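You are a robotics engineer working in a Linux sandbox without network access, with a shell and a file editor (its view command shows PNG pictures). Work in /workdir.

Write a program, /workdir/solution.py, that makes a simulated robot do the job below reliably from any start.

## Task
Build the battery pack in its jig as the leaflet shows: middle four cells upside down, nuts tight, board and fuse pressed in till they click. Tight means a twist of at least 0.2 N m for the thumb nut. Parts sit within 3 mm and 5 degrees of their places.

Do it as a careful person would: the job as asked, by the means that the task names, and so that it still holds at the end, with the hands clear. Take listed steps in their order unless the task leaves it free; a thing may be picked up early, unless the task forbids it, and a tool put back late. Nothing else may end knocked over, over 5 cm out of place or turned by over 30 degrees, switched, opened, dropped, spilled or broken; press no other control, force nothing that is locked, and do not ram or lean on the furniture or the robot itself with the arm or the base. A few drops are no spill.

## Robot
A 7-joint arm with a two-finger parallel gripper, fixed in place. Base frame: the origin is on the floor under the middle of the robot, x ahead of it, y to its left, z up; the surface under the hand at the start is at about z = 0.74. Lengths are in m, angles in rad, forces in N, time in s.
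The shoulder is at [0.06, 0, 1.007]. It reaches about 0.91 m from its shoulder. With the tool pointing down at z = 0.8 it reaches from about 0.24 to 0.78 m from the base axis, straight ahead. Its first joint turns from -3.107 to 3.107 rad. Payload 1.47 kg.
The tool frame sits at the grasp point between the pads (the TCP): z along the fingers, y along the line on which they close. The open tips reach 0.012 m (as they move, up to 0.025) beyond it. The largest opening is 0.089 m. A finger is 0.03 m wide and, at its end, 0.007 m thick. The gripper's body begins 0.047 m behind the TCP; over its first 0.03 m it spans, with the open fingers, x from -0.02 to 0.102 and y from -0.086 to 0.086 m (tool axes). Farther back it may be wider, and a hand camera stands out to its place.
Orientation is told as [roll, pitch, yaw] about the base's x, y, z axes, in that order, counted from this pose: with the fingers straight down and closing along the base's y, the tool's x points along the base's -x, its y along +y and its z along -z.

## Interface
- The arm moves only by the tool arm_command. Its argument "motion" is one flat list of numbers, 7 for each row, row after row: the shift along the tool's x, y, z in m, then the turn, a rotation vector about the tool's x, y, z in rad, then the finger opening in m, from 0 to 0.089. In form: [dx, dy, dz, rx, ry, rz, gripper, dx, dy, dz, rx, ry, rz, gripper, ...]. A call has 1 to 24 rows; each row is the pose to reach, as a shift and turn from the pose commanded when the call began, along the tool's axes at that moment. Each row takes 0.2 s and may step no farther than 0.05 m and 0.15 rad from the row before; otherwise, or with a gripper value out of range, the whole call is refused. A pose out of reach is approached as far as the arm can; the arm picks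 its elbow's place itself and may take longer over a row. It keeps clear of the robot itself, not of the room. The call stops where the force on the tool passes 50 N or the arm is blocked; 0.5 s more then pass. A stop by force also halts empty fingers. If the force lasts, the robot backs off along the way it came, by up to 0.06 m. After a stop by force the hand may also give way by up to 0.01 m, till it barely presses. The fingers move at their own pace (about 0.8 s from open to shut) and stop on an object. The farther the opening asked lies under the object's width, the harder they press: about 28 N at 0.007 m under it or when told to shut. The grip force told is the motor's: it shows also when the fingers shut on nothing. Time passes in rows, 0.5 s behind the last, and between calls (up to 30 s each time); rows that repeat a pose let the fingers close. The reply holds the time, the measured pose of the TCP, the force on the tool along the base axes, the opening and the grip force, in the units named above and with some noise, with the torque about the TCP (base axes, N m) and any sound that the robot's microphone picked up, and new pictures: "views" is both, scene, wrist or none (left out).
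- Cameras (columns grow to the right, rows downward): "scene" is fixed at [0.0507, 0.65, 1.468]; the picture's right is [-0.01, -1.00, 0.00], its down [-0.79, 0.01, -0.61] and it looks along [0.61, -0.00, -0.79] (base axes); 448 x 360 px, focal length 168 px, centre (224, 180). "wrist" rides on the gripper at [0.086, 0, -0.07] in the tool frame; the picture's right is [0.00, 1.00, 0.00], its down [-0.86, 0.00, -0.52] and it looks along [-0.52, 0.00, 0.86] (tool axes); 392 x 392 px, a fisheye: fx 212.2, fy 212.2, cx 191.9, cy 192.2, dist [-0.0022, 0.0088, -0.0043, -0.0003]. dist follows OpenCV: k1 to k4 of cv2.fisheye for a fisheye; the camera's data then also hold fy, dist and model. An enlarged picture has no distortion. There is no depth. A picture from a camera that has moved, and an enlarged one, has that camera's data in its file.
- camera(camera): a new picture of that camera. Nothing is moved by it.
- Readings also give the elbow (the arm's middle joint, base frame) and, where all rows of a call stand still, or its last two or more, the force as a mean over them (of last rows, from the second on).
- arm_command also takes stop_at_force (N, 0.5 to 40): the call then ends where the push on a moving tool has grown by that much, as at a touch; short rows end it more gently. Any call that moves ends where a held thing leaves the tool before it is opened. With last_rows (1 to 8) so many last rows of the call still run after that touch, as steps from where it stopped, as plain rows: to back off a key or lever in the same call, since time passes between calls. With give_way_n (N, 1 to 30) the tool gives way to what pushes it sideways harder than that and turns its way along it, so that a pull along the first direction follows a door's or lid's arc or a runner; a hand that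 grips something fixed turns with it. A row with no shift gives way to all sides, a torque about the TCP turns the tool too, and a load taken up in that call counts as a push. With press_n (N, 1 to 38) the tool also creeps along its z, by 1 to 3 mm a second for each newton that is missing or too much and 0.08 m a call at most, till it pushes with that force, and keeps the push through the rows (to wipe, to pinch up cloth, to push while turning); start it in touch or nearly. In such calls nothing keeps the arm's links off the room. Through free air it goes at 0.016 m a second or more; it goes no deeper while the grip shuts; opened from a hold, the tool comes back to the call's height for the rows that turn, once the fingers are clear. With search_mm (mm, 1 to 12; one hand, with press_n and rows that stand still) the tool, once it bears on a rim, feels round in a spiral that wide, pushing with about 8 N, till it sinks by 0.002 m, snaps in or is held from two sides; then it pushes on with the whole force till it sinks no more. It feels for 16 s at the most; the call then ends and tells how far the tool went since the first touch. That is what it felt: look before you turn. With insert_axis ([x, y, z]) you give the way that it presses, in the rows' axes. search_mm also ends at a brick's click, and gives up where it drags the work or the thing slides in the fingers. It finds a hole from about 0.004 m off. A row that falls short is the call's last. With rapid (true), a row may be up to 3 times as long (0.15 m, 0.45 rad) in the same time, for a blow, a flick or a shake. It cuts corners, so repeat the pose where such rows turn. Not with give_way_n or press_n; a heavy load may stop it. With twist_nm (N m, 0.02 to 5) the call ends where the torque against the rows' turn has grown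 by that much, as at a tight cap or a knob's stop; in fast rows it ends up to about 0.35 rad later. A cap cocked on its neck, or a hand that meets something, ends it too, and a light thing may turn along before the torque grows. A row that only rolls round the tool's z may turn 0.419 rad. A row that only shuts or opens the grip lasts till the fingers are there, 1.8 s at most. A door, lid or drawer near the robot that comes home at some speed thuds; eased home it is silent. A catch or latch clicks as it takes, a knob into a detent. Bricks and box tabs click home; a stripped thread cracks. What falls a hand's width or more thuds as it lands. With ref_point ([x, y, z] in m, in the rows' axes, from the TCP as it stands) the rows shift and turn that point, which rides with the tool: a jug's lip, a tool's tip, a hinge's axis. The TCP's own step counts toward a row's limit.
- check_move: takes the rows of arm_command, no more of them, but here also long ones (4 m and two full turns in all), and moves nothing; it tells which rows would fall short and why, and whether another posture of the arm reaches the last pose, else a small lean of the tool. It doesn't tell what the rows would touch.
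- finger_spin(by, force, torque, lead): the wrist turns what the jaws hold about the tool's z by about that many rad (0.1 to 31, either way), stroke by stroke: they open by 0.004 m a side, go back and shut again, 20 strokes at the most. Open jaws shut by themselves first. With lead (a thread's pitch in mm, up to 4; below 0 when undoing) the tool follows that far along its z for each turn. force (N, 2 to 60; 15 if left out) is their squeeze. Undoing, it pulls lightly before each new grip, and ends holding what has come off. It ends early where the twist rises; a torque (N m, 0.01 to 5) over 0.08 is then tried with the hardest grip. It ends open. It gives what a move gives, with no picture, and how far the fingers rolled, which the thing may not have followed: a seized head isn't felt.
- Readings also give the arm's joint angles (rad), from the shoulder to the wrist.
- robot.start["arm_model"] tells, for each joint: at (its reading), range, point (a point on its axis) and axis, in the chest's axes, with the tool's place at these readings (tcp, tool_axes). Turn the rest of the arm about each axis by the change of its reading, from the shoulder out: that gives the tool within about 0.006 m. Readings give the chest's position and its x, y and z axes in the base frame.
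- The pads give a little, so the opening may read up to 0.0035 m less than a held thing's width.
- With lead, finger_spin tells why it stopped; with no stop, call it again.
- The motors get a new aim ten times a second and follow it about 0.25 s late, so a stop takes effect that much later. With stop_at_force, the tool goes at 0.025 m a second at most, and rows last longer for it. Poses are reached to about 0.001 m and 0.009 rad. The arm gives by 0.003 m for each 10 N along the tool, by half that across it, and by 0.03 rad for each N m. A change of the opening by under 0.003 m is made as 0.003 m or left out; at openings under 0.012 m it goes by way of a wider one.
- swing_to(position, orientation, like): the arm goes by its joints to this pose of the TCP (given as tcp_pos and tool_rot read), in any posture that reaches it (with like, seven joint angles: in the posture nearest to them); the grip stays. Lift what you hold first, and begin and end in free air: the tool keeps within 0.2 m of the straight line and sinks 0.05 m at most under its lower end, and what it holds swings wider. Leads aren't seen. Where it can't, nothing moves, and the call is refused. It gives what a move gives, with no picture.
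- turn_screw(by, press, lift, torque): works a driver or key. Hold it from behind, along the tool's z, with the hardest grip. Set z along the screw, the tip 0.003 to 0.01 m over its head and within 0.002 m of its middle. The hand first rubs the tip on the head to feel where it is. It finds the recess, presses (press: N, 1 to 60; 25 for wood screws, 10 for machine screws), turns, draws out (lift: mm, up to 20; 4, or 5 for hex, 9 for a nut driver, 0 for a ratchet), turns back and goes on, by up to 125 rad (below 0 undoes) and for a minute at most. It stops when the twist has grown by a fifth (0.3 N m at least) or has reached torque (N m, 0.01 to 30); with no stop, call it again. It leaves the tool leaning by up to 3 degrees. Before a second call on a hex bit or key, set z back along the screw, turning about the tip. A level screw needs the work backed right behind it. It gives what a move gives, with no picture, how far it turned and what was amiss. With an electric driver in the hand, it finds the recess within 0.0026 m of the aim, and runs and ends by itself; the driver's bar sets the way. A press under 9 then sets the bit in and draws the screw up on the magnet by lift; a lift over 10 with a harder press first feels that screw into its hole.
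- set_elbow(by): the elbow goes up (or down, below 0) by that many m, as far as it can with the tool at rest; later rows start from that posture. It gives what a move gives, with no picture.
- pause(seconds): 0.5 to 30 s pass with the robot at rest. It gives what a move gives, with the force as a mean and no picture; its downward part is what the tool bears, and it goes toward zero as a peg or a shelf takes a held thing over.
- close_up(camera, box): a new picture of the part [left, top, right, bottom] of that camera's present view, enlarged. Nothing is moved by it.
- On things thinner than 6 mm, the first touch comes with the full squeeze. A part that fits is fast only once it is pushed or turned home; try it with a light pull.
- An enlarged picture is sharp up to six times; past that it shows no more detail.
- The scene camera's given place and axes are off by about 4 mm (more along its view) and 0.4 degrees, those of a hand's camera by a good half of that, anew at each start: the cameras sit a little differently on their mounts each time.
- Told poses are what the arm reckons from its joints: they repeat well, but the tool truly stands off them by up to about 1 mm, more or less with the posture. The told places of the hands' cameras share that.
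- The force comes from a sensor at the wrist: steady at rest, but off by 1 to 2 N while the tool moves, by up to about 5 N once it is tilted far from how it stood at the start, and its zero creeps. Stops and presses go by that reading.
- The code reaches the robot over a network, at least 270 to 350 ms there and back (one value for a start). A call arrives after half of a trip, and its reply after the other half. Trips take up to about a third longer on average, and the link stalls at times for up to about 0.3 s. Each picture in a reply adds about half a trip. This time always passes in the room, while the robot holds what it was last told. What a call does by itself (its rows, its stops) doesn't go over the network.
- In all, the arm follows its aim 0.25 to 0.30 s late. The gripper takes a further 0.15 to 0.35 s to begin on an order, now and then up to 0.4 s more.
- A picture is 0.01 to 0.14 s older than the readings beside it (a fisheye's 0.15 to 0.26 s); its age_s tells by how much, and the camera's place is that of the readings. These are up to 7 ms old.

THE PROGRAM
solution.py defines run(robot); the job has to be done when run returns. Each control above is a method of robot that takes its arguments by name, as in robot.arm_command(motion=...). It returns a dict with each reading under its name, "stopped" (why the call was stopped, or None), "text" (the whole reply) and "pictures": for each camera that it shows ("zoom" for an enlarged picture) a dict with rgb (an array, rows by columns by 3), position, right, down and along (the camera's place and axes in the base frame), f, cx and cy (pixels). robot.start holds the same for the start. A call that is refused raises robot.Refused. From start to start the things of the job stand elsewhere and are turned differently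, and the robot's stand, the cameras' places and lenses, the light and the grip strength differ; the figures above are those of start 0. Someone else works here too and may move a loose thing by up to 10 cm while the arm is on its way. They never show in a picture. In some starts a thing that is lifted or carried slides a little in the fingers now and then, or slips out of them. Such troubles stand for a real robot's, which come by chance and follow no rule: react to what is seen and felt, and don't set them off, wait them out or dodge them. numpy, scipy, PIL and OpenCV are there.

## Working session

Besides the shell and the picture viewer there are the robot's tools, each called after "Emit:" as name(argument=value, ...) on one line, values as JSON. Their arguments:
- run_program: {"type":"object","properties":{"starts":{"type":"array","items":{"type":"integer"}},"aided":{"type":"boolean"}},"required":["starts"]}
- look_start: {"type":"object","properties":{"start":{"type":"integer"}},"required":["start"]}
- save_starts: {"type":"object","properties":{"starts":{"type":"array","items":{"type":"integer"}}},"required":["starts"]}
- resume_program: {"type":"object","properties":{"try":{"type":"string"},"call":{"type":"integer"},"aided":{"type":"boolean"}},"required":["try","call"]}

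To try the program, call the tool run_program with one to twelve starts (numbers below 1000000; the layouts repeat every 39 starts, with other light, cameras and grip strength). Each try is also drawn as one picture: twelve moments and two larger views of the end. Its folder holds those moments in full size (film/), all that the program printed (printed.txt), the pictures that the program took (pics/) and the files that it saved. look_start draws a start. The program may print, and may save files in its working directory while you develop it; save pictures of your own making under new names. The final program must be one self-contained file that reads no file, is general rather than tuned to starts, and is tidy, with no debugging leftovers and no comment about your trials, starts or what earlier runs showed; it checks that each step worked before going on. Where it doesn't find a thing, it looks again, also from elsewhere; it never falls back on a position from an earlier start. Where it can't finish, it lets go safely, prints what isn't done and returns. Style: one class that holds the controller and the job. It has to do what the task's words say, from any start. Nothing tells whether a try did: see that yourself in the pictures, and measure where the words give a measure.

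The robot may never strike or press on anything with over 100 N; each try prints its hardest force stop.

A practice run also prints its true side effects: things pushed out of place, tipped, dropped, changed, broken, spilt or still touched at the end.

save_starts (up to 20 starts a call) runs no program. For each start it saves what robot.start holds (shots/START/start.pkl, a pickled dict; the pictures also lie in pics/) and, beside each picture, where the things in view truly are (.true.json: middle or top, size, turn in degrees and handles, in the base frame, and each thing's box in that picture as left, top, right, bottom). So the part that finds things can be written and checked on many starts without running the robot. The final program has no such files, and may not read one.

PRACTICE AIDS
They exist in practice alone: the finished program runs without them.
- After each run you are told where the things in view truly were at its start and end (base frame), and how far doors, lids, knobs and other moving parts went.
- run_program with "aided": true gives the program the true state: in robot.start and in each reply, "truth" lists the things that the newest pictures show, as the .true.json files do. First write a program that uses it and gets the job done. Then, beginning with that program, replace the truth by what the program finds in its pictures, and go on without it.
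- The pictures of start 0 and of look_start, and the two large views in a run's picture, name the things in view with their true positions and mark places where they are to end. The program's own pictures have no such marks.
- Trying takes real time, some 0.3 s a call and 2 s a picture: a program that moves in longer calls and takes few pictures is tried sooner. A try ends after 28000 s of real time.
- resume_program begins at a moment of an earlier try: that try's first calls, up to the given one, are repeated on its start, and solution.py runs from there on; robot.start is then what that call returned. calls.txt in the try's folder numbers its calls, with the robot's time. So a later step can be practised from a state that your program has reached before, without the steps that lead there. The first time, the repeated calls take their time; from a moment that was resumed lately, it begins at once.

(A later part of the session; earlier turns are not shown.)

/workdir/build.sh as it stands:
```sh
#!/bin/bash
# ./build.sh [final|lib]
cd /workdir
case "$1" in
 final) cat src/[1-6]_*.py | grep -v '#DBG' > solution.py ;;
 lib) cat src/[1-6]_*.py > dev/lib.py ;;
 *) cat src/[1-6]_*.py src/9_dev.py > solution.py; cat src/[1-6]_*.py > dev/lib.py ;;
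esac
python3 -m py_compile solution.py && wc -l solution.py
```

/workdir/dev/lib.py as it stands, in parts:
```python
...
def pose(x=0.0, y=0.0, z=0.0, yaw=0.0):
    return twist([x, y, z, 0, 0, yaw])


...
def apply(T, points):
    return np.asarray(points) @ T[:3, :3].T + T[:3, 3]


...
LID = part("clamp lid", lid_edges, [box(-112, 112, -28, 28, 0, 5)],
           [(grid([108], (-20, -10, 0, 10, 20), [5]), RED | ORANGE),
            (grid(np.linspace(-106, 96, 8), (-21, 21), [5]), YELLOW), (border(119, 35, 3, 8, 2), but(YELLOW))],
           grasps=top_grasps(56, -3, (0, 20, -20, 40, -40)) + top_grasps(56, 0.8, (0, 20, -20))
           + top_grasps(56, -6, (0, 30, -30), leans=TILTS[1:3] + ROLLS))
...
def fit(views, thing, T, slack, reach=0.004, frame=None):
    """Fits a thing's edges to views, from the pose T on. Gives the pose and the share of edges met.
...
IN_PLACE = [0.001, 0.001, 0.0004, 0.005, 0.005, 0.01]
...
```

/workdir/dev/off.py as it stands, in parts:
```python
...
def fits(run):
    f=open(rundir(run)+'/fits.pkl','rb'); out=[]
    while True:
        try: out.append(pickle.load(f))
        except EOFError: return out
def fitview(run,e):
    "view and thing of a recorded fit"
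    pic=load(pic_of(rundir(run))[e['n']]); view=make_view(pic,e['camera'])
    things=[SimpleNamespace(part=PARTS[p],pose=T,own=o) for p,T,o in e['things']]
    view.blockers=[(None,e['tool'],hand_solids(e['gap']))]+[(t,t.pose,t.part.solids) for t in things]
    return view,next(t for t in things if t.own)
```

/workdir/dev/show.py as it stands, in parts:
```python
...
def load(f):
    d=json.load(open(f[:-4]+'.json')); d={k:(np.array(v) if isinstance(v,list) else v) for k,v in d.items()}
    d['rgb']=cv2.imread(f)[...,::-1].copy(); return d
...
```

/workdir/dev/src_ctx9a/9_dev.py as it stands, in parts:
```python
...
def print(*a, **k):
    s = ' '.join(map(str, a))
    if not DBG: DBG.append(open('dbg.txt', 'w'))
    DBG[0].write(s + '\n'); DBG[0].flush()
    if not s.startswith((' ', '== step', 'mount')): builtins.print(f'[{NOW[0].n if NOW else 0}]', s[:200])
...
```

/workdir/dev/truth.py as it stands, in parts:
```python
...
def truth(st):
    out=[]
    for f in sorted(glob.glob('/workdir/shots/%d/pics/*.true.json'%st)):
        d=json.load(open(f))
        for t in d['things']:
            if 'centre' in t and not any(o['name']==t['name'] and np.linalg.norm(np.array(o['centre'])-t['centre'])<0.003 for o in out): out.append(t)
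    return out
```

```bash
cd /workdir; cat src/2_parts.py; ls runs/032_start58 | head -30; ls runs/032_start58/film
```

```text
# ---------------------------------------------------------------- the parts
#
# A part has marks (points, with the colours that they show) to find it by, and edges to measure it
# by. An edge point is a row: place, tangent, outward direction and the colour step that is expected
# from outside to inside (ANY where it isn't known). All sizes here are in mm.

MAT, GREY, DARK, RED, ORANGE, YELLOW, BLUE, TEAL, OTHER = (1 << k for k in range(9))
ANY = np.zeros(3)
BRIGHTER = np.ones(3) / 3
REDDER = np.array([1.0, -0.6, -0.4])
BLUER = np.array([0.0, -1.0, 1.0])
PALER = np.array([0.0, 0.4, 0.6])

POCKETS = [(x, y) for x in np.arange(-62.5, 63, 25) for y in (12.5, -12.5)]
STUDS = (-96, 96)


def but(colours):
    return 511 & ~colours


def circle(radius, z, count=8):
    return np.c_[radius * np.cos(turns(count)), radius * np.sin(turns(count)), np.full(count, z)] * MM


def border(hx, hy, z, nx, ny):
    return np.vstack([grid(np.linspace(-hx, hx, nx), (-hy, hy), [z]),
                      grid((-hx, hx), np.linspace(-hy, hy, ny + 2)[1:-1], [z])])


def edge_rows(points, tangent, outward, step):
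    return np.hstack([np.broadcast_to(v, points.shape) for v in (points * MM, tangent, outward, step)])


def line(a, b, outward, step, count):
    a, b = np.array(a, float), np.array(b, float)
    points = a + np.outer(np.arange(1, count + 1) / (count + 1), b - a)
    return edge_rows(points, (b - a) / norm(b - a), outward, step)


def ring(x, y, z, radius, step, count=16):
    out = circle(1 / MM, 0, count)
    return edge_rows(out * radius + [x, y, z], np.cross([0, 0, 1], out), out, step)


def rect(x0, x1, y0, y1, z, step, nx, ny):
    return np.vstack([line((x0, y0, z), (x1, y0, z), (0, -1, 0), step, nx),
                      line((x0, y1, z), (x1, y1, z), (0, 1, 0), step, nx),
                      line((x0, y0, z), (x0, y1, z), (-1, 0, 0), step, ny),
                      line((x1, y0, z), (x1, y1, z), (1, 0, 0), step, ny)])


def outline(low, high, eye, step, counts):
    """The edges of a block that stand against the background; counts for those along x, y and z."""
    ends, rows = np.array([low, high], float), [np.zeros((0, 12))]
    for k in np.nonzero(counts)[0]:
        i, j = (k + 1) % 3, (k + 2) % 3
        for si, sj in ((0, 0), (0, 1), (1, 0), (1, 1)):
            a, b, out = ends[0].copy(), ends[1].copy(), np.zeros(3)
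            a[i] = b[i] = ends[si, i]
            a[j] = b[j] = ends[sj, j]
            out[i], out[j] = 2 * si - 1, 2 * sj - 1
            if ((eye - a)[i] * out[i] > 0) != ((eye - a)[j] * out[j] > 0):
                rows.append(line(a, b, out, step, counts[k]))
    return np.vstack(rows)


def flanks(x, y, z0, z1, radius, eye, step, count):
    """The two lines along which an upright cylinder stands against the background."""
    way = eye[:2] - [x, y]
    if norm(way) < 1.5 * radius:
        return np.zeros((0, 12))
    angles = np.arctan2(way[1], way[0]) + np.array([-1, 1]) * np.arccos(radius / norm(way))
    outs = np.c_[np.cos(angles), np.sin(angles), [0, 0]]
    return np.vstack([line(o * radius + [x, y, z0], o * radius + [x, y, z1], o, step, count) for o in outs])


def facing(rows, eye):
    return rows[((eye * MM - rows[:, :3]) * rows[:, 6:9]).sum(1) > 0]


def jig_edges(eye):
    rows = [rect(104, 111, -26, 26, 25.8, REDDER, 2, 14)]
    rows += [ring(x, y, 25.8, 12.1, -BRIGHTER, 12) for x, y in POCKETS]
    for k, x in zip((-1, 1), STUDS):
        rows += [flanks(x, 0, 68, 90, 2.9, eye, ANY, 6), ring(x, 0, 62.8, 5.9, ANY, 12),
                 line((-105, 28 * k, 25.8), (105, 28 * k, 25.8), (0, k, 0), ANY, 20)]
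    return rows


def cell_end(z, plus):
    if plus:
        return [ring(0, 0, z, 9.55, REDDER, 24), ring(0, 0, z, 4.3, PALER, 12)]
    return [ring(0, 0, z, 7.2, BRIGHTER, 24)]


def cell_edges(eye):
    band = facing(ring(0, 0, 9.65, 10.45, PALER, 20), eye)
    band[:, 6:9] = 0, 0, -1
    rows = [flanks(0, 0, 2, 68, 10.45, eye, ANY, 14), band]
    for z, plus, seen in ((69.6, True, eye[2] > 80), (0.4, False, eye[2] < -10)):
        rows += cell_end(z, plus) if seen else [facing(ring(0, 0, z, 10.3, ANY, 24), eye)]
    return rows


def upper_edges(eye):
    return [outline((-112, -28, 0), (112, 28, 14), eye, ANY, (24, 8, 0)),
            rect(104, 111, -26, 26, 14, REDDER, 2, 12),
            rect(-75, 23.8, -25, 25, 14, ANY, 10, 8), rect(26.2, 75, -25, 25, 14, ANY, 5, 8),
            *[ring(x, 0, 14, 3.55, ANY, 10) for x in STUDS]]


def strip_edges(eye, half):
    rows = [rect(-half, half, -23.9, 23.9, 1.4, REDDER, int(half / 2), 12)]
    if abs(eye[1]) > 0.1 * eye[2]:
        y = np.sign(eye[1])
        rows += [line((-5.5, y, 20), (5.5, y, 20), (0, 0, 1), -BRIGHTER, 8),
                 line((8 * y, y, 4), (8 * y, y, 17), (y, 0, 0), -BRIGHTER, 6),
                 line((-8 * y, y, 4), (-8 * y, y, 17), (-y, 0, 0), -BRIGHTER, 6)]
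    return rows


def lid_edges(eye):
    return [outline((-112, -28, 0), (112, 28, 5), eye, ANY, (24, 8, 0)),
            rect(105, 111, -26, 26, 5, np.array([0, -1, 0]), 2, 12),
            *[rect(x - 9.6, x + 9.6, -2.6, 2.6, 5, ANY, 6, 2) for x in (-25, 50)],
            *[ring(x, 0, 5, 3.55, ANY, 10) for x in STUDS]]


def nut_edges(eye):
    slope = eye[2] / norm(eye)
    rows = [ring(0, 0, 15 * (slope > 0), 3.35, ANY, 14)] if abs(slope) > 0.15 else []
    if slope > 0.6:
        return rows + [ring(0, 0, 15, 12.1, ANY, 28)]
    hub = facing(ring(0, 0, 0, 7.5, ANY, 20), eye)
    if slope < -0.6:
        return rows + [hub, ring(0, 0, 4, 12.1, ANY, 28)]
    hub = hub[~hides(box(-12, 12, -12, 12, 4, 15), eye * MM, hub[:, :3])]
    return rows + [hub, flanks(0, 0, 4, 15, 12.9, eye, ANY, 5),
                   *[facing(ring(0, 0, z, 12.3, ANY, 28), eye) for z in (4.1, 14.9)]]


def board_edges(eye):
    rows = [outline((-52, -22, 4), (52, 22, 5.6), eye, BLUER, (22, 10, 0))]
    rows += [line((-23, 13.1 * k, 18.8), (1, 13.1 * k, 18.8), (0, k, 0), BRIGHTER, 6) for k in (-1, 1)]
    rows += [rect(x - 8, x + 8, y - 0.8, y + 0.8, 10.8, np.array([1, 0, -0.3]), 4, 1)
             for x in (-37.5, 37.5) for y in (-3.5, 3.5)]
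    return rows


def fuse_edges(eye):
    body = outline((-1.95, -9.15, 6.7), (1.95, 9.15, 14), eye, REDDER, (0, 10 * (eye[2] > 6), 4))
    head = outline((-2.7, -9.4, 16.7), (2.7, 9.4, 19.08), eye, REDDER, (0, 6, 0))
    rows = [body[body[:, 8] <= 0], head[head[:, 8] > 0]]
    for y in (-4.6, 4.6):
        blade = outline((-0.3, y - 2.65, 0), (0.3, y + 2.65, 6.5), eye, ANY, (0, 5, 3))
        blade = blade[blade[:, 8] <= 0]
        rows.append(blade[~hides(box(-2.1, 2.1, -9.3, 9.3, 6.5, 19), eye * MM, blade[:, :3])])
    return rows


def socket_edges(eye):
    near = np.sign(eye[0])
    rows = [outline((-5, -12, -2.7), (5, 12, 6.5), eye, ANY, (0, 0, 6))]
    for k in (-1, 1):
        rows += [line((5 * k, -7.5, 6.5), (5 * k, 7.5, 6.5), (k, 0, 0), BRIGHTER * k * near, 8),
                 line((1.8 * k, -7.5, 6.5), (1.8 * k, 7.5, 6.5), (k, 0, 0), -BRIGHTER, 6),
                 line((-5, 8.8 * k, 6.5), (5, 8.8 * k, 6.5), (0, k, 0), -BRIGHTER, 4)]
    return rows


def leaflet_edges(eye):
    return [line((-215, 0, 2), (215, 0, 2), (0, -1, 0), BRIGHTER, 30),
            *[line((215 * k, 0, 2), (215 * k, 70, 133), (k, 0, 0), BRIGHTER, 10) for k in (-1, 1)]]


def part(name, edges, solids, marks, symmetry=1, rest=np.eye(4), grasps=(), rough=(), sure=0.74):
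    """A kind of thing, resting in one way.

    symmetry is the number of equal turns about its z (0 where it is round), and rest its pose over
    the surface. Its grasps serve to put it into the pack, the rough ones only to move it about.
    It counts as seen where its marks agree with a picture by a share of sure.
    """
    points = np.vstack([skin(solid, 0.011) for solid in solids])
    return SimpleNamespace(name=name, edges=edges, solids=solids, marks=marks, symmetry=symmetry, rest=rest,
                           grasps=list(grasps), rough=list(rough), sure=sure, skin=points,
                           corners=np.array(list(product(*zip(points.min(0), points.max(0))))))


def strip(name, half):
    return part(name, lambda eye: strip_edges(eye, half),
                [box(-half, half, -24, 24, 0, 1.5), box(-8, 8, -1, 1, 0, 20)],
                [(border(half - 4, 20, 1.5, int(half / 5), 3), ORANGE),
                 (grid((-half - 4, half + 4), (-16, -8, 0, 8, 16), [1.5]), but(ORANGE)),
                 (grid(np.linspace(6 - half, half - 6, 6), (-28, 28), [1.5]), but(ORANGE))], 2,
                grasps=top_grasps(2, 7, leans=TILTS),
                rough=top_grasps(2, 5, leans=FAR) + top_grasps(16, 4, leans=TILTS + FAR, frame=CROSSWISE)
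                + top_grasps(16, 4, leans=product((0, 15, -15, 30), (8, -8, 15, -15)), frame=CROSSWISE))


def cell(name, marks, **more):
    return part(name, cell_edges, [box(-10.5, 10.5, -10.5, 10.5, 0, 70, 10.5)], marks, 0, **more)


def tipped_nut(rest, grasps):
    """A nut that doesn't stand on its hub. Its grasps serve to turn it over by a quarter."""
    return part(NUT.name, nut_edges, NUT.solids, NUT.marks, 0, rest, grasps,
                top_grasps(26, 2, leans=TILTS + FAR, frame=inv(rest)))


TILTS = [(tilt, 0) for tilt in (0, 10, -10, 20, -20, 30)]
FAR = [(38, 0), (46, 0), (54, 0)]
ROLLS = [(tilt, roll) for roll in (4, -4, 8, -8) for tilt in (0, 12, -12, 24)]
CROSSWISE = pose(yaw=np.pi / 2)
UPSIDE_DOWN = pose(z=0.07, yaw=np.pi) @ pitch(180)
CELL_LYING = pose(z=0.0105) @ LYING @ pose(z=-0.035)
FUSE_LYING = pose(z=0.0022) @ pitch(87.5) @ pose(z=-0.012)
ON_EDGE = pose(z=0.013) @ pitch(-90) @ pose(z=-0.0095)
ON_HEAD = pose(z=0.015, yaw=np.pi) @ pitch(180)
BAND = grid([-9], (-5.5, -2, 2, 5.5), (3, 6.5))
PLUS_END = [slant_grasp(21, tilt, 61, 7) for tilt in (60, 50, 65)]
MINUS_END = [slant_grasp(21, tilt, 61, 7, UPSIDE_DOWN) for tilt in (60, 50, 65)]

LEAFLET = part("leaflet", leaflet_edges,
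               [box(-218, 218, 0.53 * z - 1, 160, z, z + 30) for z in range(0, 270, 30)],
               [(grid(np.linspace(-190, 190, 9), [4], [8]), GREY),
                (np.vstack([grid((-207, 207), [0.53 * z], [z]) for z in (15, 35, 55, 75)]), GREY),
                (grid(np.linspace(-200, 200, 11), [-14], [0]), MAT),
                (np.vstack([grid((-230, 230), [0.53 * z - 4], [z]) for z in (5, 20, 35)]), MAT)])
JIG = part("jig", jig_edges,
           [box(-140, 140, -40, 40, -8, 5), box(-120, 120, -37, 37, 0, 12), box(-112, 112, -28, 28, 0, 26),
            *[box(x - 6, x + 6, -6, 6, 0, 63, 6) for x in STUDS],
            *[box(x - 3, x + 3, -3, 3, 0, 93, 3) for x in STUDS]],
           [(grid([107.5], (-20, -14, 14, 20), [26]), RED),
            (grid((-104, -84, 84), (-20, -14, 14, 20), [26]), DARK),
            (grid((-132, 132), (-14, -7, 7, 14), [0]), GREY | YELLOW),
            (grid((-90, -45, 0, 45, 90), (-56, 56), [5]), but(DARK))], rest=pose(z=0.008), sure=0.6)
TRAY = part("tray", lambda eye: [outline((-87, -66, 0), (87, 66, 21), eye, BRIGHTER, (20, 16, 0))],
            [box(-87, 87, -66, 66, 0, 21)],
            [(border(82, 61, 21, 7, 4), GREY | TEAL | RED), (grid((-42, 0, 42), (-21, 21), [21]), but(MAT)),
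             (grid((-98, 98), (-40, -20, 0, 20, 40), [10]), but(GREY)),
             (grid((-60, -30, 0, 30, 60), (-77, 77), [10]), but(GREY))], 2, sure=0.7)
REST = part("lid rest", lambda eye: [outline((-90, -20, -18), (150, 20, 0), eye, BRIGHTER, (24, 6, 0))],
            [box(-90, 150, -20, 20, -18, 0), box(115, 150, -20, 20, 0, 8)],
            [(grid(np.linspace(-84, 144, 12), (-14, 0, 14), [0]), GREY),
             (grid(np.linspace(-80, 140, 8), (-26, 26), [-5]), but(GREY)),
             (grid((-98, 158), (-10, 0, 10), [-5]), but(GREY))], rest=pose(z=0.018))
CELL = cell("cell", [(circle(6.5, 70), RED), (circle(13.5, 70), but(RED)), (grid([0], [0], (20, 35, 50)), but(MAT))],
            grasps=top_grasps(21, 59, headings=[0]) + top_grasps(21, 56, headings=[0], leans=TILTS[1::2]),
            rough=top_grasps(21, 52, headings=[0], leans=FAR), sure=0.9)
LYING_CELL = cell("lying cell", [(grid([-9], (-5, 0, 5), (63, 59, 13)), TEAL), (BAND, DARK),
                                 (grid([-10], [0], np.linspace(20, 52, 5)), TEAL | DARK | GREY),
                                 (np.vstack([grid([0], (-15, 15), (6, 20, 35, 50, 64)), grid([0], (-4, 4), (-9, 79))]),
                                  but(TEAL))],
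                  rest=CELL_LYING, rough=top_grasps(21, 3, leans=TILTS + ROLLS, frame=inv(CELL_LYING))
                  + top_grasps(70, 3, (0, 8, -8), leans=TILTS, frame=inv(CELL_LYING) @ CROSSWISE))
UPPER = part("upper cell holder", upper_edges,
             [box(-112, 112, -28, 28, 0, 9.2), *[box(-112, 112, y, y + 3, 0, 14) for y in (-28, 25)],
              *[box(*ends, -28, 28, 0, 14) for ends in ((-112, -75), (23.8, 26.2), (75, 112))]],
             [(grid([107.5], (-20, -10, 0, 10, 20), [14]), RED),
              (grid((-106, -85, 85), (-21, -12, 12, 21), [14]), GREY),
              (grid((-50, -25, 0, 50), [0], [9]), GREY), (border(121, 37, 7, 8, 2), but(GREY))],
             grasps=top_grasps(56, 2, (0, 20, -20, 40, -40), leans=TILTS[:3] + ROLLS),
             rough=top_grasps(56, 2, (60, -60), leans=TILTS))
LID = part("clamp lid", lid_edges, [box(-112, 112, -28, 28, 0, 5)],
           [(grid([108], (-20, -10, 0, 10, 20), [5]), RED | ORANGE),
            (grid(np.linspace(-106, 96, 8), (-21, 21), [5]), YELLOW), (border(119, 35, 3, 8, 2), but(YELLOW))],
           grasps=top_grasps(56, -3, (0, 20, -20, 40, -40)) + top_grasps(56, 0.8, (0, 20, -20))
           + top_grasps(56, -6, (0, 30, -30), leans=TILTS[1:3] + ROLLS))
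BOARD = part("circuit board", board_edges,
             [box(-52, 52, -22, 22, 0, 5.6), box(-23, 1, -13.1, 13.1, 0, 18.8), box(11, 21, -12, 12, 0, 14.8)],
             [(np.vstack([grid((-47, -36, 36, 47), (-17, 17), [5.6]), grid((-48, 48), (-10, 10), [5.6])]), BLUE),
              (grid((-19, -11, -3), (-9, 0, 9), [17]), GREY), (grid([16], (-8, -3, 3, 8), [14.8]), DARK),
              (border(57, 27, 4, 6, 2), but(BLUE))],
             grasps=top_grasps(26.2, 8, [-11], leans=TILTS),
             rough=top_grasps(26.2, 7.5, [-11], leans=FAR + ROLLS)
             + [grasp for along, heading in ((-10, 0), (10, np.pi))
                for grasp in top_grasps(44, 7.5, [along], [heading], FAR[1:], pose(-0.001) @ CROSSWISE)])
LONG_STRIP, SHORT_STRIP = strip("long copper strip", 48.2), strip("short copper strip", 23.2)
NUT = part("thumb nut", nut_edges, [box(-13, 13, -13, 13, 0, 15, 13)],
           [(np.vstack([circle(8.5, 15, 10), circle(4, 15)]), YELLOW), (circle(17, 15, 12), but(YELLOW))], 0,
           grasps=top_grasps(26, 4, headings=[0]), rough=top_grasps(26, 2, headings=[0], leans=TILTS[1:] + FAR),
           sure=0.85)
NUT_ON_EDGE = tipped_nut(ON_EDGE, [slant_grasp(26, 66, 0.5, -1.5, LYING), slant_grasp(26, 62, 2.5, -1.5, LYING)])
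NUT_ON_HEAD = tipped_nut(ON_HEAD, [slant_grasp(26, 66, 0, -1, ON_HEAD @ LYING)])
FUSE = part("fuse", fuse_edges, [box(-2.8, 2.8, -9.6, 9.6, 6.5, 19), box(-0.4, 0.4, -7.3, 7.3, 0, 6.5)],
            [(grid([-2], (-6.5, 0, 6.5), (9, 12.5, 16.5)), ORANGE), (grid([0], (-4.6, 4.6), (1.8, 3.6)), GREY),
             (grid([0], (-14, 14), (9, 12.5, 16)), but(ORANGE | RED)),
             (grid([0], (-5, 5), (1.5, 24)), but(ORANGE | RED))],
            2, FUSE_LYING, [slant_grasp(19, tilt, 15.3, 1.6) for tilt in (62, 57)],
            top_grasps(19, 0.8, (1, 9, -7), leans=TILTS[:1], frame=inv(FUSE_LYING))
            + top_grasps(19, 0.8, [1], leans=TILTS[1:] + FAR, frame=inv(FUSE_LYING), deep=4), sure=0.9)
PACK = part("finished pack", None, [box(-112, 112, -28, 28, 0, 98)], [])
SOCKET = part("fuse socket", socket_edges, [box(-5, 5, -12, 12, -2.7, 6.5)], [])
FUSE_BODY = np.array([2.4, 9.3, 6.2]) * MM
TUMBLED = part("tumbled fuse", lambda eye: [np.zeros((0, 12))], [box(-8, 8, -8, 8, -6, 6, 8)],
               [(circle(2.5, 0, 6), ORANGE), (circle(18, 0, 16), but(ORANGE | RED))], 1, pose(z=0.009), sure=0.95)

# Things are sought in this order: what may hide or carry another comes first.
SOUGHT = [LEAFLET, JIG, TRAY, CELL, UPPER, LID, REST, BOARD, LYING_CELL, LONG_STRIP, SHORT_STRIP, NUT, FUSE, TUMBLED]
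calls.txt
d0014_jig_0.jpg
d0028_measure_0.jpg
d0037_hold_0.jpg
d0046_measure_0.jpg
d0054_hold_0.jpg
d0061_sits_0.jpg
d0065_measure_0.jpg
d0073_hold_0.jpg
d0080_sits_0.jpg
d0084_measure_0.jpg
d0092_hold_0.jpg
d0098_sits_0.jpg
d0102_measure_0.jpg
d0110_hold_0.jpg
d0116_sits_0.jpg
d0120_measure_0.jpg
d0130_hold_0.jpg
d0139_measure_0.jpg
d0147_hold_0.jpg
d0149_hold_0.jpg
d0156_sits_0.jpg
d0161_measure_0.jpg
d0170_hold_0.jpg
d0179_measure_0.jpg
d0188_hold_0.jpg
d0194_sits_0.jpg
d0198_measure_0.jpg
d0207_hold_0.jpg
d0216_measure_0.jpg
00_0s.png
01_51s.png
02_106s.png
03_149s.png
04_232s.png
05_369s.png
06_572s.png
07_743s.png
08_950s.png
09_1171s.png
10_1448s.png
11_1708s.png
```

```bash
cd /workdir; cat src/9_dev.py; python3 - <<'P'
import pickle
t=pickle.load(open('runs/032_start58/truth.pkl','rb'))
print(type(t), len(t))
k=list(t)[-1] if isinstance(t,dict) else -1
print(k, str(t[k])[:2500])
P
```

```text
# ================================================================ DEV HARNESS
import pickle, base64, zlib, time, traceback
np.set_printoptions(suppress=True, linewidth=200, precision=4)
RESUME = None
LAST = None
HOOK = None
SKIP = ()
PARTS = {p.name: p for p in SOUGHT}


import builtins
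DBG = []
def print(*a, **k):
    s = ' '.join(map(str, a))
    if not DBG: DBG.append(open('dbg.txt', 'w'))
    DBG[0].write(s + '\n'); DBG[0].flush()
    if not s.startswith((' ', '== step', 'mount')): builtins.print(f'[{NOW[0].n if NOW else 0}]', s[:200])
NOW = []


class Proxy:
    def __init__(s, robot, n=0):
        s.r, s.n, s.t, s.truth = robot, n, 0, None
        s.start, s.Refused = robot.start, robot.Refused; NOW.append(s)
        s.log = open('log.txt', 'w'); s.tf = open('truth.pkl', 'wb')

    def __getattr__(s, name):
        def f(**kw):
            try:
                r = getattr(s.r, name)(**kw)
            except s.Refused as e:
                print('  REFUSED', s.n, name, str(e)[:200]); raise
            s.n += 1
            s.t = r.get('t', s.t)
            if r.get('truth') and r.get('pictures'): s.truth = r['truth']; pickle.dump((s.n, s.truth), s.tf); s.tf.flush()
            o = {k: v for k, v in kw.items() if k != 'motion'}
            if 'motion' in kw: o['rows'] = len(kw['motion']) // 7; o['last'] = np.round(kw['motion'][-7:], 4).tolist()
            if name == 'swing_to': o = {k: np.round(v, 3).tolist() for k, v in o.items()}
            keys = {k: v for k, v in r.items() if k not in ('text', 'pictures', 'truth', 'elbow', 'chest position', 'chest axes', 'ft_torque') and not k.startswith('joints allow') and v is not None}
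            s.log.write(f'{s.n} {name} {o} -> {keys}\n'); s.log.flush()
            extra = {k: (v[:75] if k == 'stopped' else v) for k, v in keys.items() if not k.startswith('stopped in') and k not in ('t', 'tcp_pos', 'tool_rot', 'contact_force', 'finger_gap', 'gripper_force', 'joint angles', 'mean force', 'stops so far')}
            if extra and 'tcp_pos' in r and not (len(extra) == 1 and 'changed by as much' in str(r.get('stopped'))): print(f'  [{s.n}] {name}', r['tcp_pos'], 'F', r['contact_force'], 'gap', r['finger_gap'], str(extra)[:330])
            return r
        return f


def debug(self, tag, view, thing, T, share, frame=None):
    P = self.robot
    d = untwist(inv(frame if frame is not None else pose(*thing.pose[:3, 3])) @ T @ inv(thing.pose) @ (frame if frame is not None else pose(*thing.pose[:3, 3])))
    msg = f'  [{P.n}] {tag} {thing.part.name} share {share:.2f} change {(d[:3] * 1000).round(1)} {np.degrees(d[3:]).round(1)}'
    mid = apply(T, thing.part.corners.mean(0))
    msg += f' at {mid.round(4)}'
    truth = P.truth['things'] if isinstance(P.truth, dict) else P.truth
    if truth:
        best = min(truth, key=lambda t: norm(np.array(t.get('centre', [9, 9, 9])) - mid))
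        e = mid - best.get('centre', [9, 9, 9])
        if norm(e) < 0.03: msg += f" | vs {best['name'][:12]} {(e * 1000).round(1)} tilt {best.get('tilt')}"
    FULL.write(msg + '\n'); FULL.flush()
    if share < 0.6 or tag == 'jig' or (tag == 'sits' and thing.part.symmetry) or np.abs(d[:3]).max() > (0.002 if tag != 'measure' else 0.006): print(msg)
    im = cv2.resize((view.image[..., ::-1] * 255).astype(np.uint8), None, fx=2, fy=2, interpolation=cv2.INTER_CUBIC)
    local, normals, found = trace(view, thing, T, 0.0005)
    if len(local):
        miss = misses(view, T, local, normals)[0]
        for (u, v), ok in zip(project(view, apply(T, local)), found & (np.abs(miss) < 0.6 + view.f[0] / 1000)):
            cv2.circle(im, (int(u * 2 + 1), int(v * 2 + 1)), 1, (255, 0, 255) if ok else (0, 255, 255), -1)
    cv2.imwrite(f'd{P.n:04d}_{tag}_{len(glob_(P.n, tag))}.jpg', im)
    pickle.dump(dict(camera=view.camera, part=thing.part.name, T=T, before=thing.pose, tool=self.tool, gap=self.gap, n=P.n, tag=tag,
                     things=[(t.part.name, t.pose, t is thing) for t in self.things]), FITS); FITS.flush()


def glob_(n, tag):
    import glob
    return glob.glob(f'd{n:04d}_{tag}_*.jpg')


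def trace_(self, tag, thing):
    self.robot.log.write(f'# {tag} {thing.part.name} {thing.score:.2f} {thing.pose[:3, 3].round(3)} {np.degrees(yaw_of(thing.pose)):.0f}\n')


PackBuilder.debug, PackBuilder.trace_ = debug, trace_


def save(b, k):
    st = {a: v for a, v in vars(b).items() if a not in ('robot', 'things', 'jig', 'held')}
    st['things'] = [dict(vars(t), part=t.part.name) for t in b.things]
    st['jig'] = next((i for i, t in enumerate(b.things) if t is b.jig), None)
    st['held'] = next((i for i, t in enumerate(b.things) if t is b.held), None)
    st['lens'] = dict(b.lens, rgb=np.zeros_like(b.lens['rgb']))
    open(f'state{k:02d}.bin', 'wb').write(zlib.compress(pickle.dumps((k, b.robot.n, st))))


def run(robot):
    global FITS, FULL
    FULL = open('fits.txt', 'w')
    FITS = open('fits.pkl', 'wb')
    first = 0
    if RESUME:
        first, n, st = pickle.loads(zlib.decompress(base64.b64decode(RESUME)))
        b = PackBuilder.__new__(PackBuilder)
        vars(b).update(st)
        b.robot = Proxy(robot, n)
        b.things = [SimpleNamespace(**{'doubts': 0, **t, 'part': PARTS[t['part']]}) for t in st['things']]
        b.jig, b.held = (None if st[a] is None else b.things[st[a]] for a in ('jig', 'held'))
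        vars(b).setdefault('avoided', []); vars(b).setdefault('clicked', False); vars(b).setdefault('force', np.zeros(3))
    else:
        b = PackBuilder(Proxy(robot))
    if HOOK:
        return HOOK(b)
    steps = b.steps()
    for k in range(first, len(steps) if LAST is None else LAST + 1):
        if k in SKIP: continue
        save(b, k)
        print(f'== step {k} {steps[k][0]} call {b.robot.n} t {b.robot.t} cpu {time.process_time():.0f}')
        if b.build(steps[k:k + 1]):
            break
    else:
        save(b, k + 1)
    with suppress(RuntimeError): b.rise()
    print(f'== end call {b.robot.n} t {b.robot.t} cpu {time.process_time():.0f}')
    for t in b.things:
        if not t.in_pack: print('   map', t.part.name, round(t.score, 2), t.pose[:3, 3].round(3), round(np.degrees(yaw_of(t.pose)))) if LAST == 0 and (t.part is not CELL or t.pose[2, 3] < 0.742) else 0
    print('   cells', len(b.loose(CELL)))
<class 'tuple'> 2
-1 [{'name': 'round cell', 'centre': [0.592, 0.309, 0.779], 'size': [0.021, 0.021, 0.07], 'yaw': -168.0, 'tilt': 0, 'foot_top_z': [0.744, 0.814]}, {'name': 'round cell', 'centre': [0.586, 0.267, 0.779], 'size': [0.021, 0.021, 0.07], 'yaw': -121.0, 'tilt': 0, 'foot_top_z': [0.744, 0.814]}, {'name': 'round cell', 'centre': [0.58, 0.225, 0.779], 'size': [0.021, 0.021, 0.07], 'yaw': -74.0, 'tilt': 0, 'foot_top_z': [0.744, 0.814]}, {'name': 'round cell', 'centre': [0.574, 0.184, 0.779], 'size': [0.021, 0.021, 0.07], 'yaw': -167.0, 'tilt': 0, 'foot_top_z': [0.744, 0.814]}, {'name': 'round cell', 'centre': [0.634, 0.303, 0.779], 'size': [0.021, 0.021, 0.07], 'yaw': -120.0, 'tilt': 0, 'foot_top_z': [0.744, 0.814]}, {'name': 'round cell', 'centre': [0.628, 0.261, 0.779], 'size': [0.021, 0.021, 0.07], 'yaw': -73.0, 'tilt': 0, 'foot_top_z': [0.744, 0.814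]}, {'name': 'round cell', 'centre': [0.622, 0.219, 0.779], 'size': [0.021, 0.021, 0.07], 'yaw': -166.0, 'tilt': 0, 'foot_top_z': [0.744, 0.814]}, {'name': 'round cell', 'centre': [0.616, 0.178, 0.779], 'size': [0.021, 0.021, 0.07], 'yaw': -119.0, 'tilt': 0, 'foot_top_z': [0.744, 0.814]}, {'name': 'round cell', 'centre': [0.835, 0.239, 0.775], 'size': [0.021, 0.021, 0.07], 'yaw': 161.0, 'tilt': 0, 'foot_top_z': [0.74, 0.81]}, {'name': 'round cell', 'centre': [0.669, 0.255, 0.779], 'size': [0.021, 0.021, 0.07], 'yaw': -165.0, 'tilt': 0, 'foot_top_z': [0.744, 0.814]}, {'name': 'round cell', 'centre': [0.663, 0.213, 0.779], 'size': [0.021, 0.021, 0.07], 'yaw': -118.0, 'tilt': 0, 'foot_top_z': [0.744, 0.814]}, {'name': 'round cell', 'centre': [0.657, 0.172, 0.779], 'size': [0.021, 0.021, 0.07], 'yaw': -71.0, 'tilt': 0, 'foot_top_z': [0.744, 0.814]}, {'name': 'upper cell holder', 'centre': [0.494, -0.454, 0.747], 'size': [0.224, 0.056, 0.014], 'yaw': 86.0, 'tilt': 0, 'foot_top_z': [0.74, 0.754]}, {'name': 'long copper strip', 'centre': [0.735, 0.065, 0.75], 'size': [0.096, 0.048, 0.02], 'yaw': 103.0, 'tilt': 0, 'foot_top_z': [0.74, 0.76]}, {'name': 'short copper strip', 'centre': [0.532, -0.134, 0.75], 'size': [0.046, 0.048, 0.02], 'yaw': 130.0, 'tilt': 0, 'foot_top_z': [0.74, 0.76]}, {'name': 'clamp lid', 'centre': [0.6, -0.35, 0.76], 'size': [0.224, 0.056, 0.005], 'yaw': -90.0, 'tilt': 0, 'foot_top_z': [0.758, 0.763]}]
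```

```bash
cd /workdir; ls runs/032_start58 | tail -50 | tr '\n' ' '; ls runs/032_start58/pics | tail -5; cat ov.py
```

```text
d0411_measure_0.jpg d0414_measure_0.jpg d0422_hold_0.jpg d0432_sits_0.jpg d0436_measure_0.jpg d0441_measure_0.jpg d0450_hold_0.jpg d0459_measure_0.jpg d0467_hold_0.jpg d0478_sits_0.jpg d0482_measure_0.jpg d0487_measure_0.jpg d0495_hold_0.jpg d0508_sits_0.jpg d0514_sits_0.jpg d0518_measure_0.jpg d0523_measure_0.jpg d0531_hold_0.jpg d0565_sits_0.jpg dbg.txt film film.png fits.pkl fits.txt log.txt pics printed.txt solution.py state00.bin state01.bin state02.bin state03.bin state04.bin state05.bin state06.bin state07.bin state08.bin state09.bin state10.bin state11.bin state12.bin state13.bin state14.bin state15.bin state16.bin state17.bin state18.bin state19.bin state20.bin truth.pkl 805_wrist.png
840_wrist.json
840_wrist.png
878_wrist.json
878_wrist.png
#!/usr/bin/env python3
"ov.py RUN cols scale n... : overlays (dNNNN) or pictures (pNNN) by call number"
import sys,glob,cv2; sys.path.insert(0,'/workdir/dev')
from show import grid
from show import pic_of,rundir
run=rundir(sys.argv[1]); fs=[]
for a in sys.argv[4:]:
    if a[0]=='p': fs+=[pic_of(run)[int(a[1:])]]
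    elif a.isdigit(): fs+=sorted(glob.glob('%s/d%04d_*.jpg'%(run,int(a))))
    else: fs+=sorted(glob.glob('%s/d*_%s_*.jpg'%(run,a)))
ims=[cv2.resize(cv2.imread(f),(784,784),interpolation=cv2.INTER_CUBIC)[...,::-1] for f in fs]
grid(ims,'/workdir/pics/a.png',int(sys.argv[2]),float(sys.argv[3]),[f.split('/')[-1][:-4] for f in fs])
```

```bash
cd /workdir; cat > dev/bt.py <<'P'
import pickle,glob,re,numpy as np
np.set_printoptions(suppress=True,precision=1,linewidth=200)
for d in sorted(glob.glob('runs/0[23]*_start*')):
    try: txt=open(d+'/dbg.txt').read()
    except: continue
    if 'step 20' not in txt: continue
    f=open(d+'/truth.pkl','rb'); L=[]
    while True:
        try: L.append(pickle.load(f))
        except EOFError: break
    m=re.search(r'step 20 .* call (\d+)',txt); n0=int(m[1])
    last={}; 
    for n,t in L:
        for x in t:
            last[x['name']]=(n,x)
    b=last.get('fused circuit board') or next((v for k,v in last.items() if 'circuit' in k),None)
    if not b or b[1]['centre'][2]<0.83: continue
    lid=last['clamp lid'][1]; a=np.radians(lid['yaw']); R=np.array([[np.cos(a),np.sin(a)],[-np.sin(a),np.cos(a)]])
    o=np.array(lid['centre'][:2])
    s=d[5:]
    out=[]
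    for k in ('long copper strip','short copper strip','upper cell holder'):
        n,x=last[k]; out.append((k[:5],n>n0,R@(np.array(x['centre'][:2])-o)*1000,x['yaw']-lid['yaw']))
    print(s.ljust(12),'board',R@(np.array(b[1]['centre'][:2])-o)*1000,b[1]['centre'][2],b[1]['yaw']-lid['yaw'],' '.join(f'{k} {int(ok)} {p} {y%180:.0f}' for k,ok,p,y in out))
print(list(last))
P
python3 dev/bt.py; ./ov.py 32.58 2 0.7 531 565
```

```text
027_start1   board [12.  -0.7] 0.841 0.0 long  1 [-26.2   0.7] 0 short 1 [48.8 -0.7] 0 upper 1 [-0.7  0.7] 0
027_start16  board [12.  -0.7] 0.841 0.0 long  1 [-25.5   0. ] 0 short 1 [50.2 -0.7] 0 upper 1 [0. 0.] 0
032_start44  board [11.3 -0. ] 0.841 0.0 long  1 [-26.2   0.7] 0 short 1 [49.5 -0. ] 0 upper 1 [-1.4  0. ] 0
032_start57  board [12.7 -0. ] 0.841 0.0 long  1 [-26.2   0.7] 0 short 1 [49.5  0. ] 0 upper 1 [-0.7 -0.7] 0
032_start78  board [12.7 -0. ] 0.841 0.0 long  1 [-26.9   0. ] 0 short 1 [49.5 -0. ] 0 upper 1 [0. 0.] 0
['round cell', 'upper cell holder', 'long copper strip', 'short copper strip', 'clamp lid']
```

View /workdir/pics/a.png

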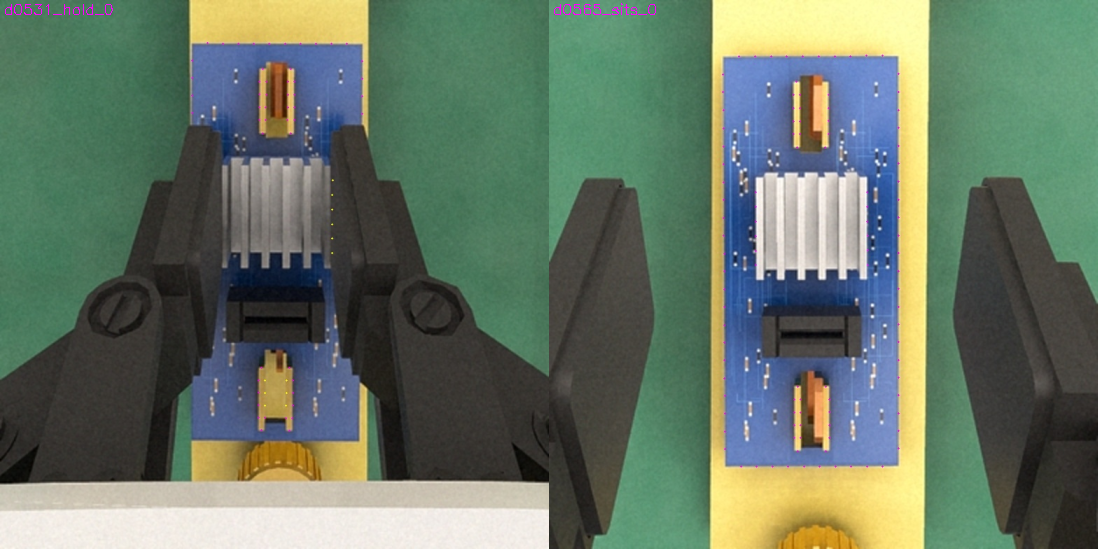

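```bash
cd /workdir; cat dev/off.py; python3 - <<'P'
import glob,re,cv2,numpy as np
ims=[]
for d in sorted(glob.glob('runs/032_start*'))+sorted(glob.glob('runs/028_start*')):
    t=open(d+'/fits.txt').read()
    m=re.findall(r'\[(\d+)\] sits circuit board',t)
    if not m: continue
    f=sorted(glob.glob(d+'/d%04d_sits_*.jpg'%int(m[-1])))[0]
    im=cv2.resize(cv2.imread(f),(784,784))[40:744,280:504]
    cv2.putText(im,d[5:],(2,14),0,0.5,(0,0,255),1); ims.append(im)
ims=ims[:16]
cv2.imwrite('pics/a.png',np.vstack([np.hstack(ims[:8]),np.hstack(ims[8:16])]))
P
```

```text
import sys,pickle,time,glob,re; sys.path.insert(0,'/workdir/dev')
import lib
from lib import *
from show import grid as mont, load, pic_of
np.set_printoptions(suppress=True,linewidth=200,precision=3)
from show import rundir
class Fake:
    Refused=KeyError
    def __init__(s,start): s.start=start
def builder(run):
    st=int(run.split('start')[-1])%39
    start=pickle.load(open('/workdir/shots/%d/start.pkl'%st,'rb'))
    b=PackBuilder(Fake(start)); b.debug=lambda *a,**k:None; b.trace_=lambda tag,t:print('   ',tag,t.part.name,round(t.score,2),t.pose[:3,3].round(3))
    return b
def planimg(plan):
    cols={0:(0,0,0),MAT:(60,130,90),GREY:(200,200,200),DARK:(50,50,50),RED:(255,0,0),ORANGE:(255,140,0),YELLOW:(255,255,0),BLUE:(0,0,255),TEAL:(0,220,220),OTHER:(255,0,255)}
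    im=np.zeros(plan.shape+(3,),np.uint8)
    for k,c in cols.items(): im[plan==k]=c
    return im[::-1,::-1].copy()

import zlib
PARTS={p.name:p for p in SOUGHT}
def state(run,k):
    run=rundir(run)
    b=builder(run); first,n,st=pickle.loads(zlib.decompress(open('%s/state%02d.bin'%(run,k),'rb').read()))
    vars(b).update(st)
    b.things=[SimpleNamespace(**{'doubts':0,**t,'part':PARTS[t['part']]}) for t in st['things']]
    b.jig,b.held=(None if st[a] is None else b.things[st[a]] for a in ('jig','held'))
    return b
def mapimg(b,s=800):
    im=np.zeros((900,900,3),np.uint8)+40
    px=lambda p:(int(700-p[1]*s),int(780-p[0]*s))
    for p in np.argwhere(b.mat)*MAP_STEP-MAP_REACH: cv2.circle(im,px(p),2,(50,110,80),-1)
    for t in b.things:
        cv2.polylines(im,[cv2.convexHull(np.array([px(p) for p in apply(t.pose,t.part.corners)]))],True,(255,255,255))
        if t.part is not CELL: cv2.putText(im,t.part.name[:6],px(t.pose[:3,3]),0,0.4,(255,255,0))
    for r in (0.33,0.62): cv2.circle(im,px((0.06,0)),int(r*s),(120,120,255))
    return im,px

def fits(run):
    f=open(rundir(run)+'/fits.pkl','rb'); out=[]
    while True:
        try: out.append(pickle.load(f))
        except EOFError: return out
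def fitview(run,e):
    "view and thing of a recorded fit"
    pic=load(pic_of(rundir(run))[e['n']]); view=make_view(pic,e['camera'])
    things=[SimpleNamespace(part=PARTS[p],pose=T,own=o) for p,T,o in e['things']]
    view.blockers=[(None,e['tool'],hand_solids(e['gap']))]+[(t,t.pose,t.part.solids) for t in things]
    return view,next(t for t in things if t.own)
```

View /workdir/pics/a.png

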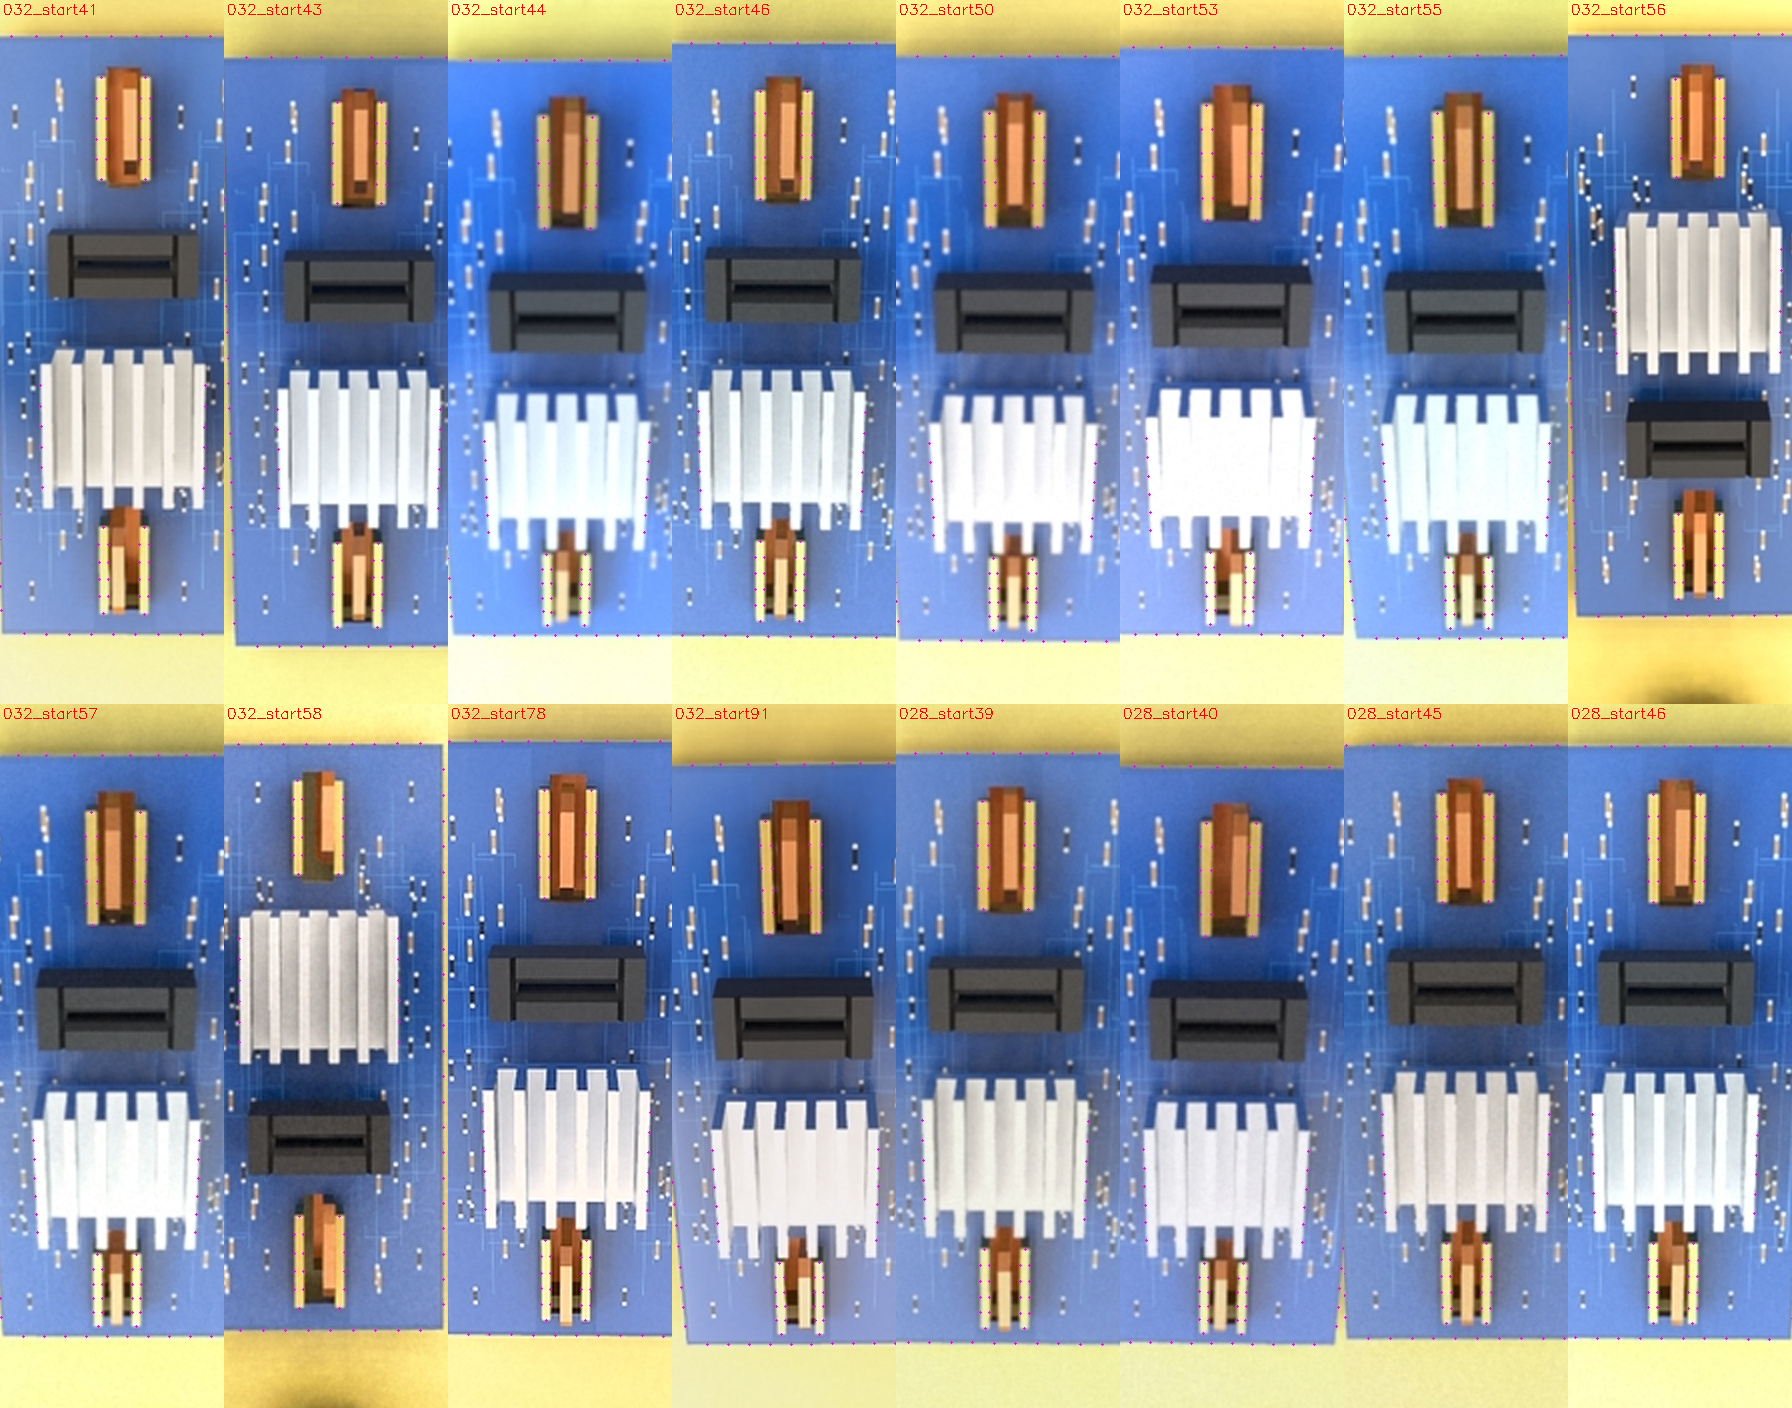

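```bash
cd /workdir; ./build.sh lib; cat > dev/bt.py <<'P'
from off import *
rows=[]
for d in sorted(glob.glob('/workdir/runs/0[23]*_start*')):
    r=d.split('/')[-1]
    try: F=fits(r)
    except Exception as e: continue
    S=[e for e in F if e['tag']=='sits' and e['part']=='circuit board']
    H=[e for e in F if e['tag']=='hold' and e['part']=='circuit board']
    if not S or not H: continue
    e=S[0]; th={}
    for p,T,o in e['things']: th.setdefault(p,T)
    J=th['jig']; rel=lambda T:(apply(inv(J),T[:3,3])[:2]*1000)
    b=rel(e['T'])-[12.5,0]
    lid=rel(th['clamp lid']); st=(rel(th['long copper strip'])+rel(th['short copper strip']))/2-[12.5,0]
    out=[]
    for ee in (H[-1],e):
        try:
            view,own=fitview(r,ee)
        except KeyError: out+= [np.nan]*3; continue
        own.pose=ee['T']; view.blockers=[(t,t.pose if t else T,s) for t,T,s in view.blockers]
        L=next(t for t,_,_ in view.blockers if t and t.part is LID)
        T,share=fit([view],L,L.pose,IN_PLACE,0.002)
        out+=[*rel(T@pose(0.0125))-[12.5,0],share]
    print(r.ljust(12),'board',b.round(1),'lid',lid.round(1),'strips',st.round(1),'| lid in hold',np.round(out[:3],2),'lid in sits',np.round(out[3:],2))
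    if r not in('032_start58','032_start43'): rows.append([*b,*b-lid,*b-st,*b-out[:2],*b-out[3:5]])
print(np.nanmean(rows,0).round(2)); print(np.nanstd(rows,0).round(2))
P
cd dev; python3 bt.py
```

```text
2078 solution.py
nan
nan/workdir/dev/bt.py:26: RuntimeWarning: Mean of empty slice
  print(np.nanmean(rows,0).round(2)); print(np.nanstd(rows,0).round(2))
numpy/lib/_nanfunctions_impl.py:2015: RuntimeWarning: Degrees of freedom <= 0 for slice.
  var = nanvar(a, axis=axis, dtype=dtype, out=out, ddof=ddof,
```

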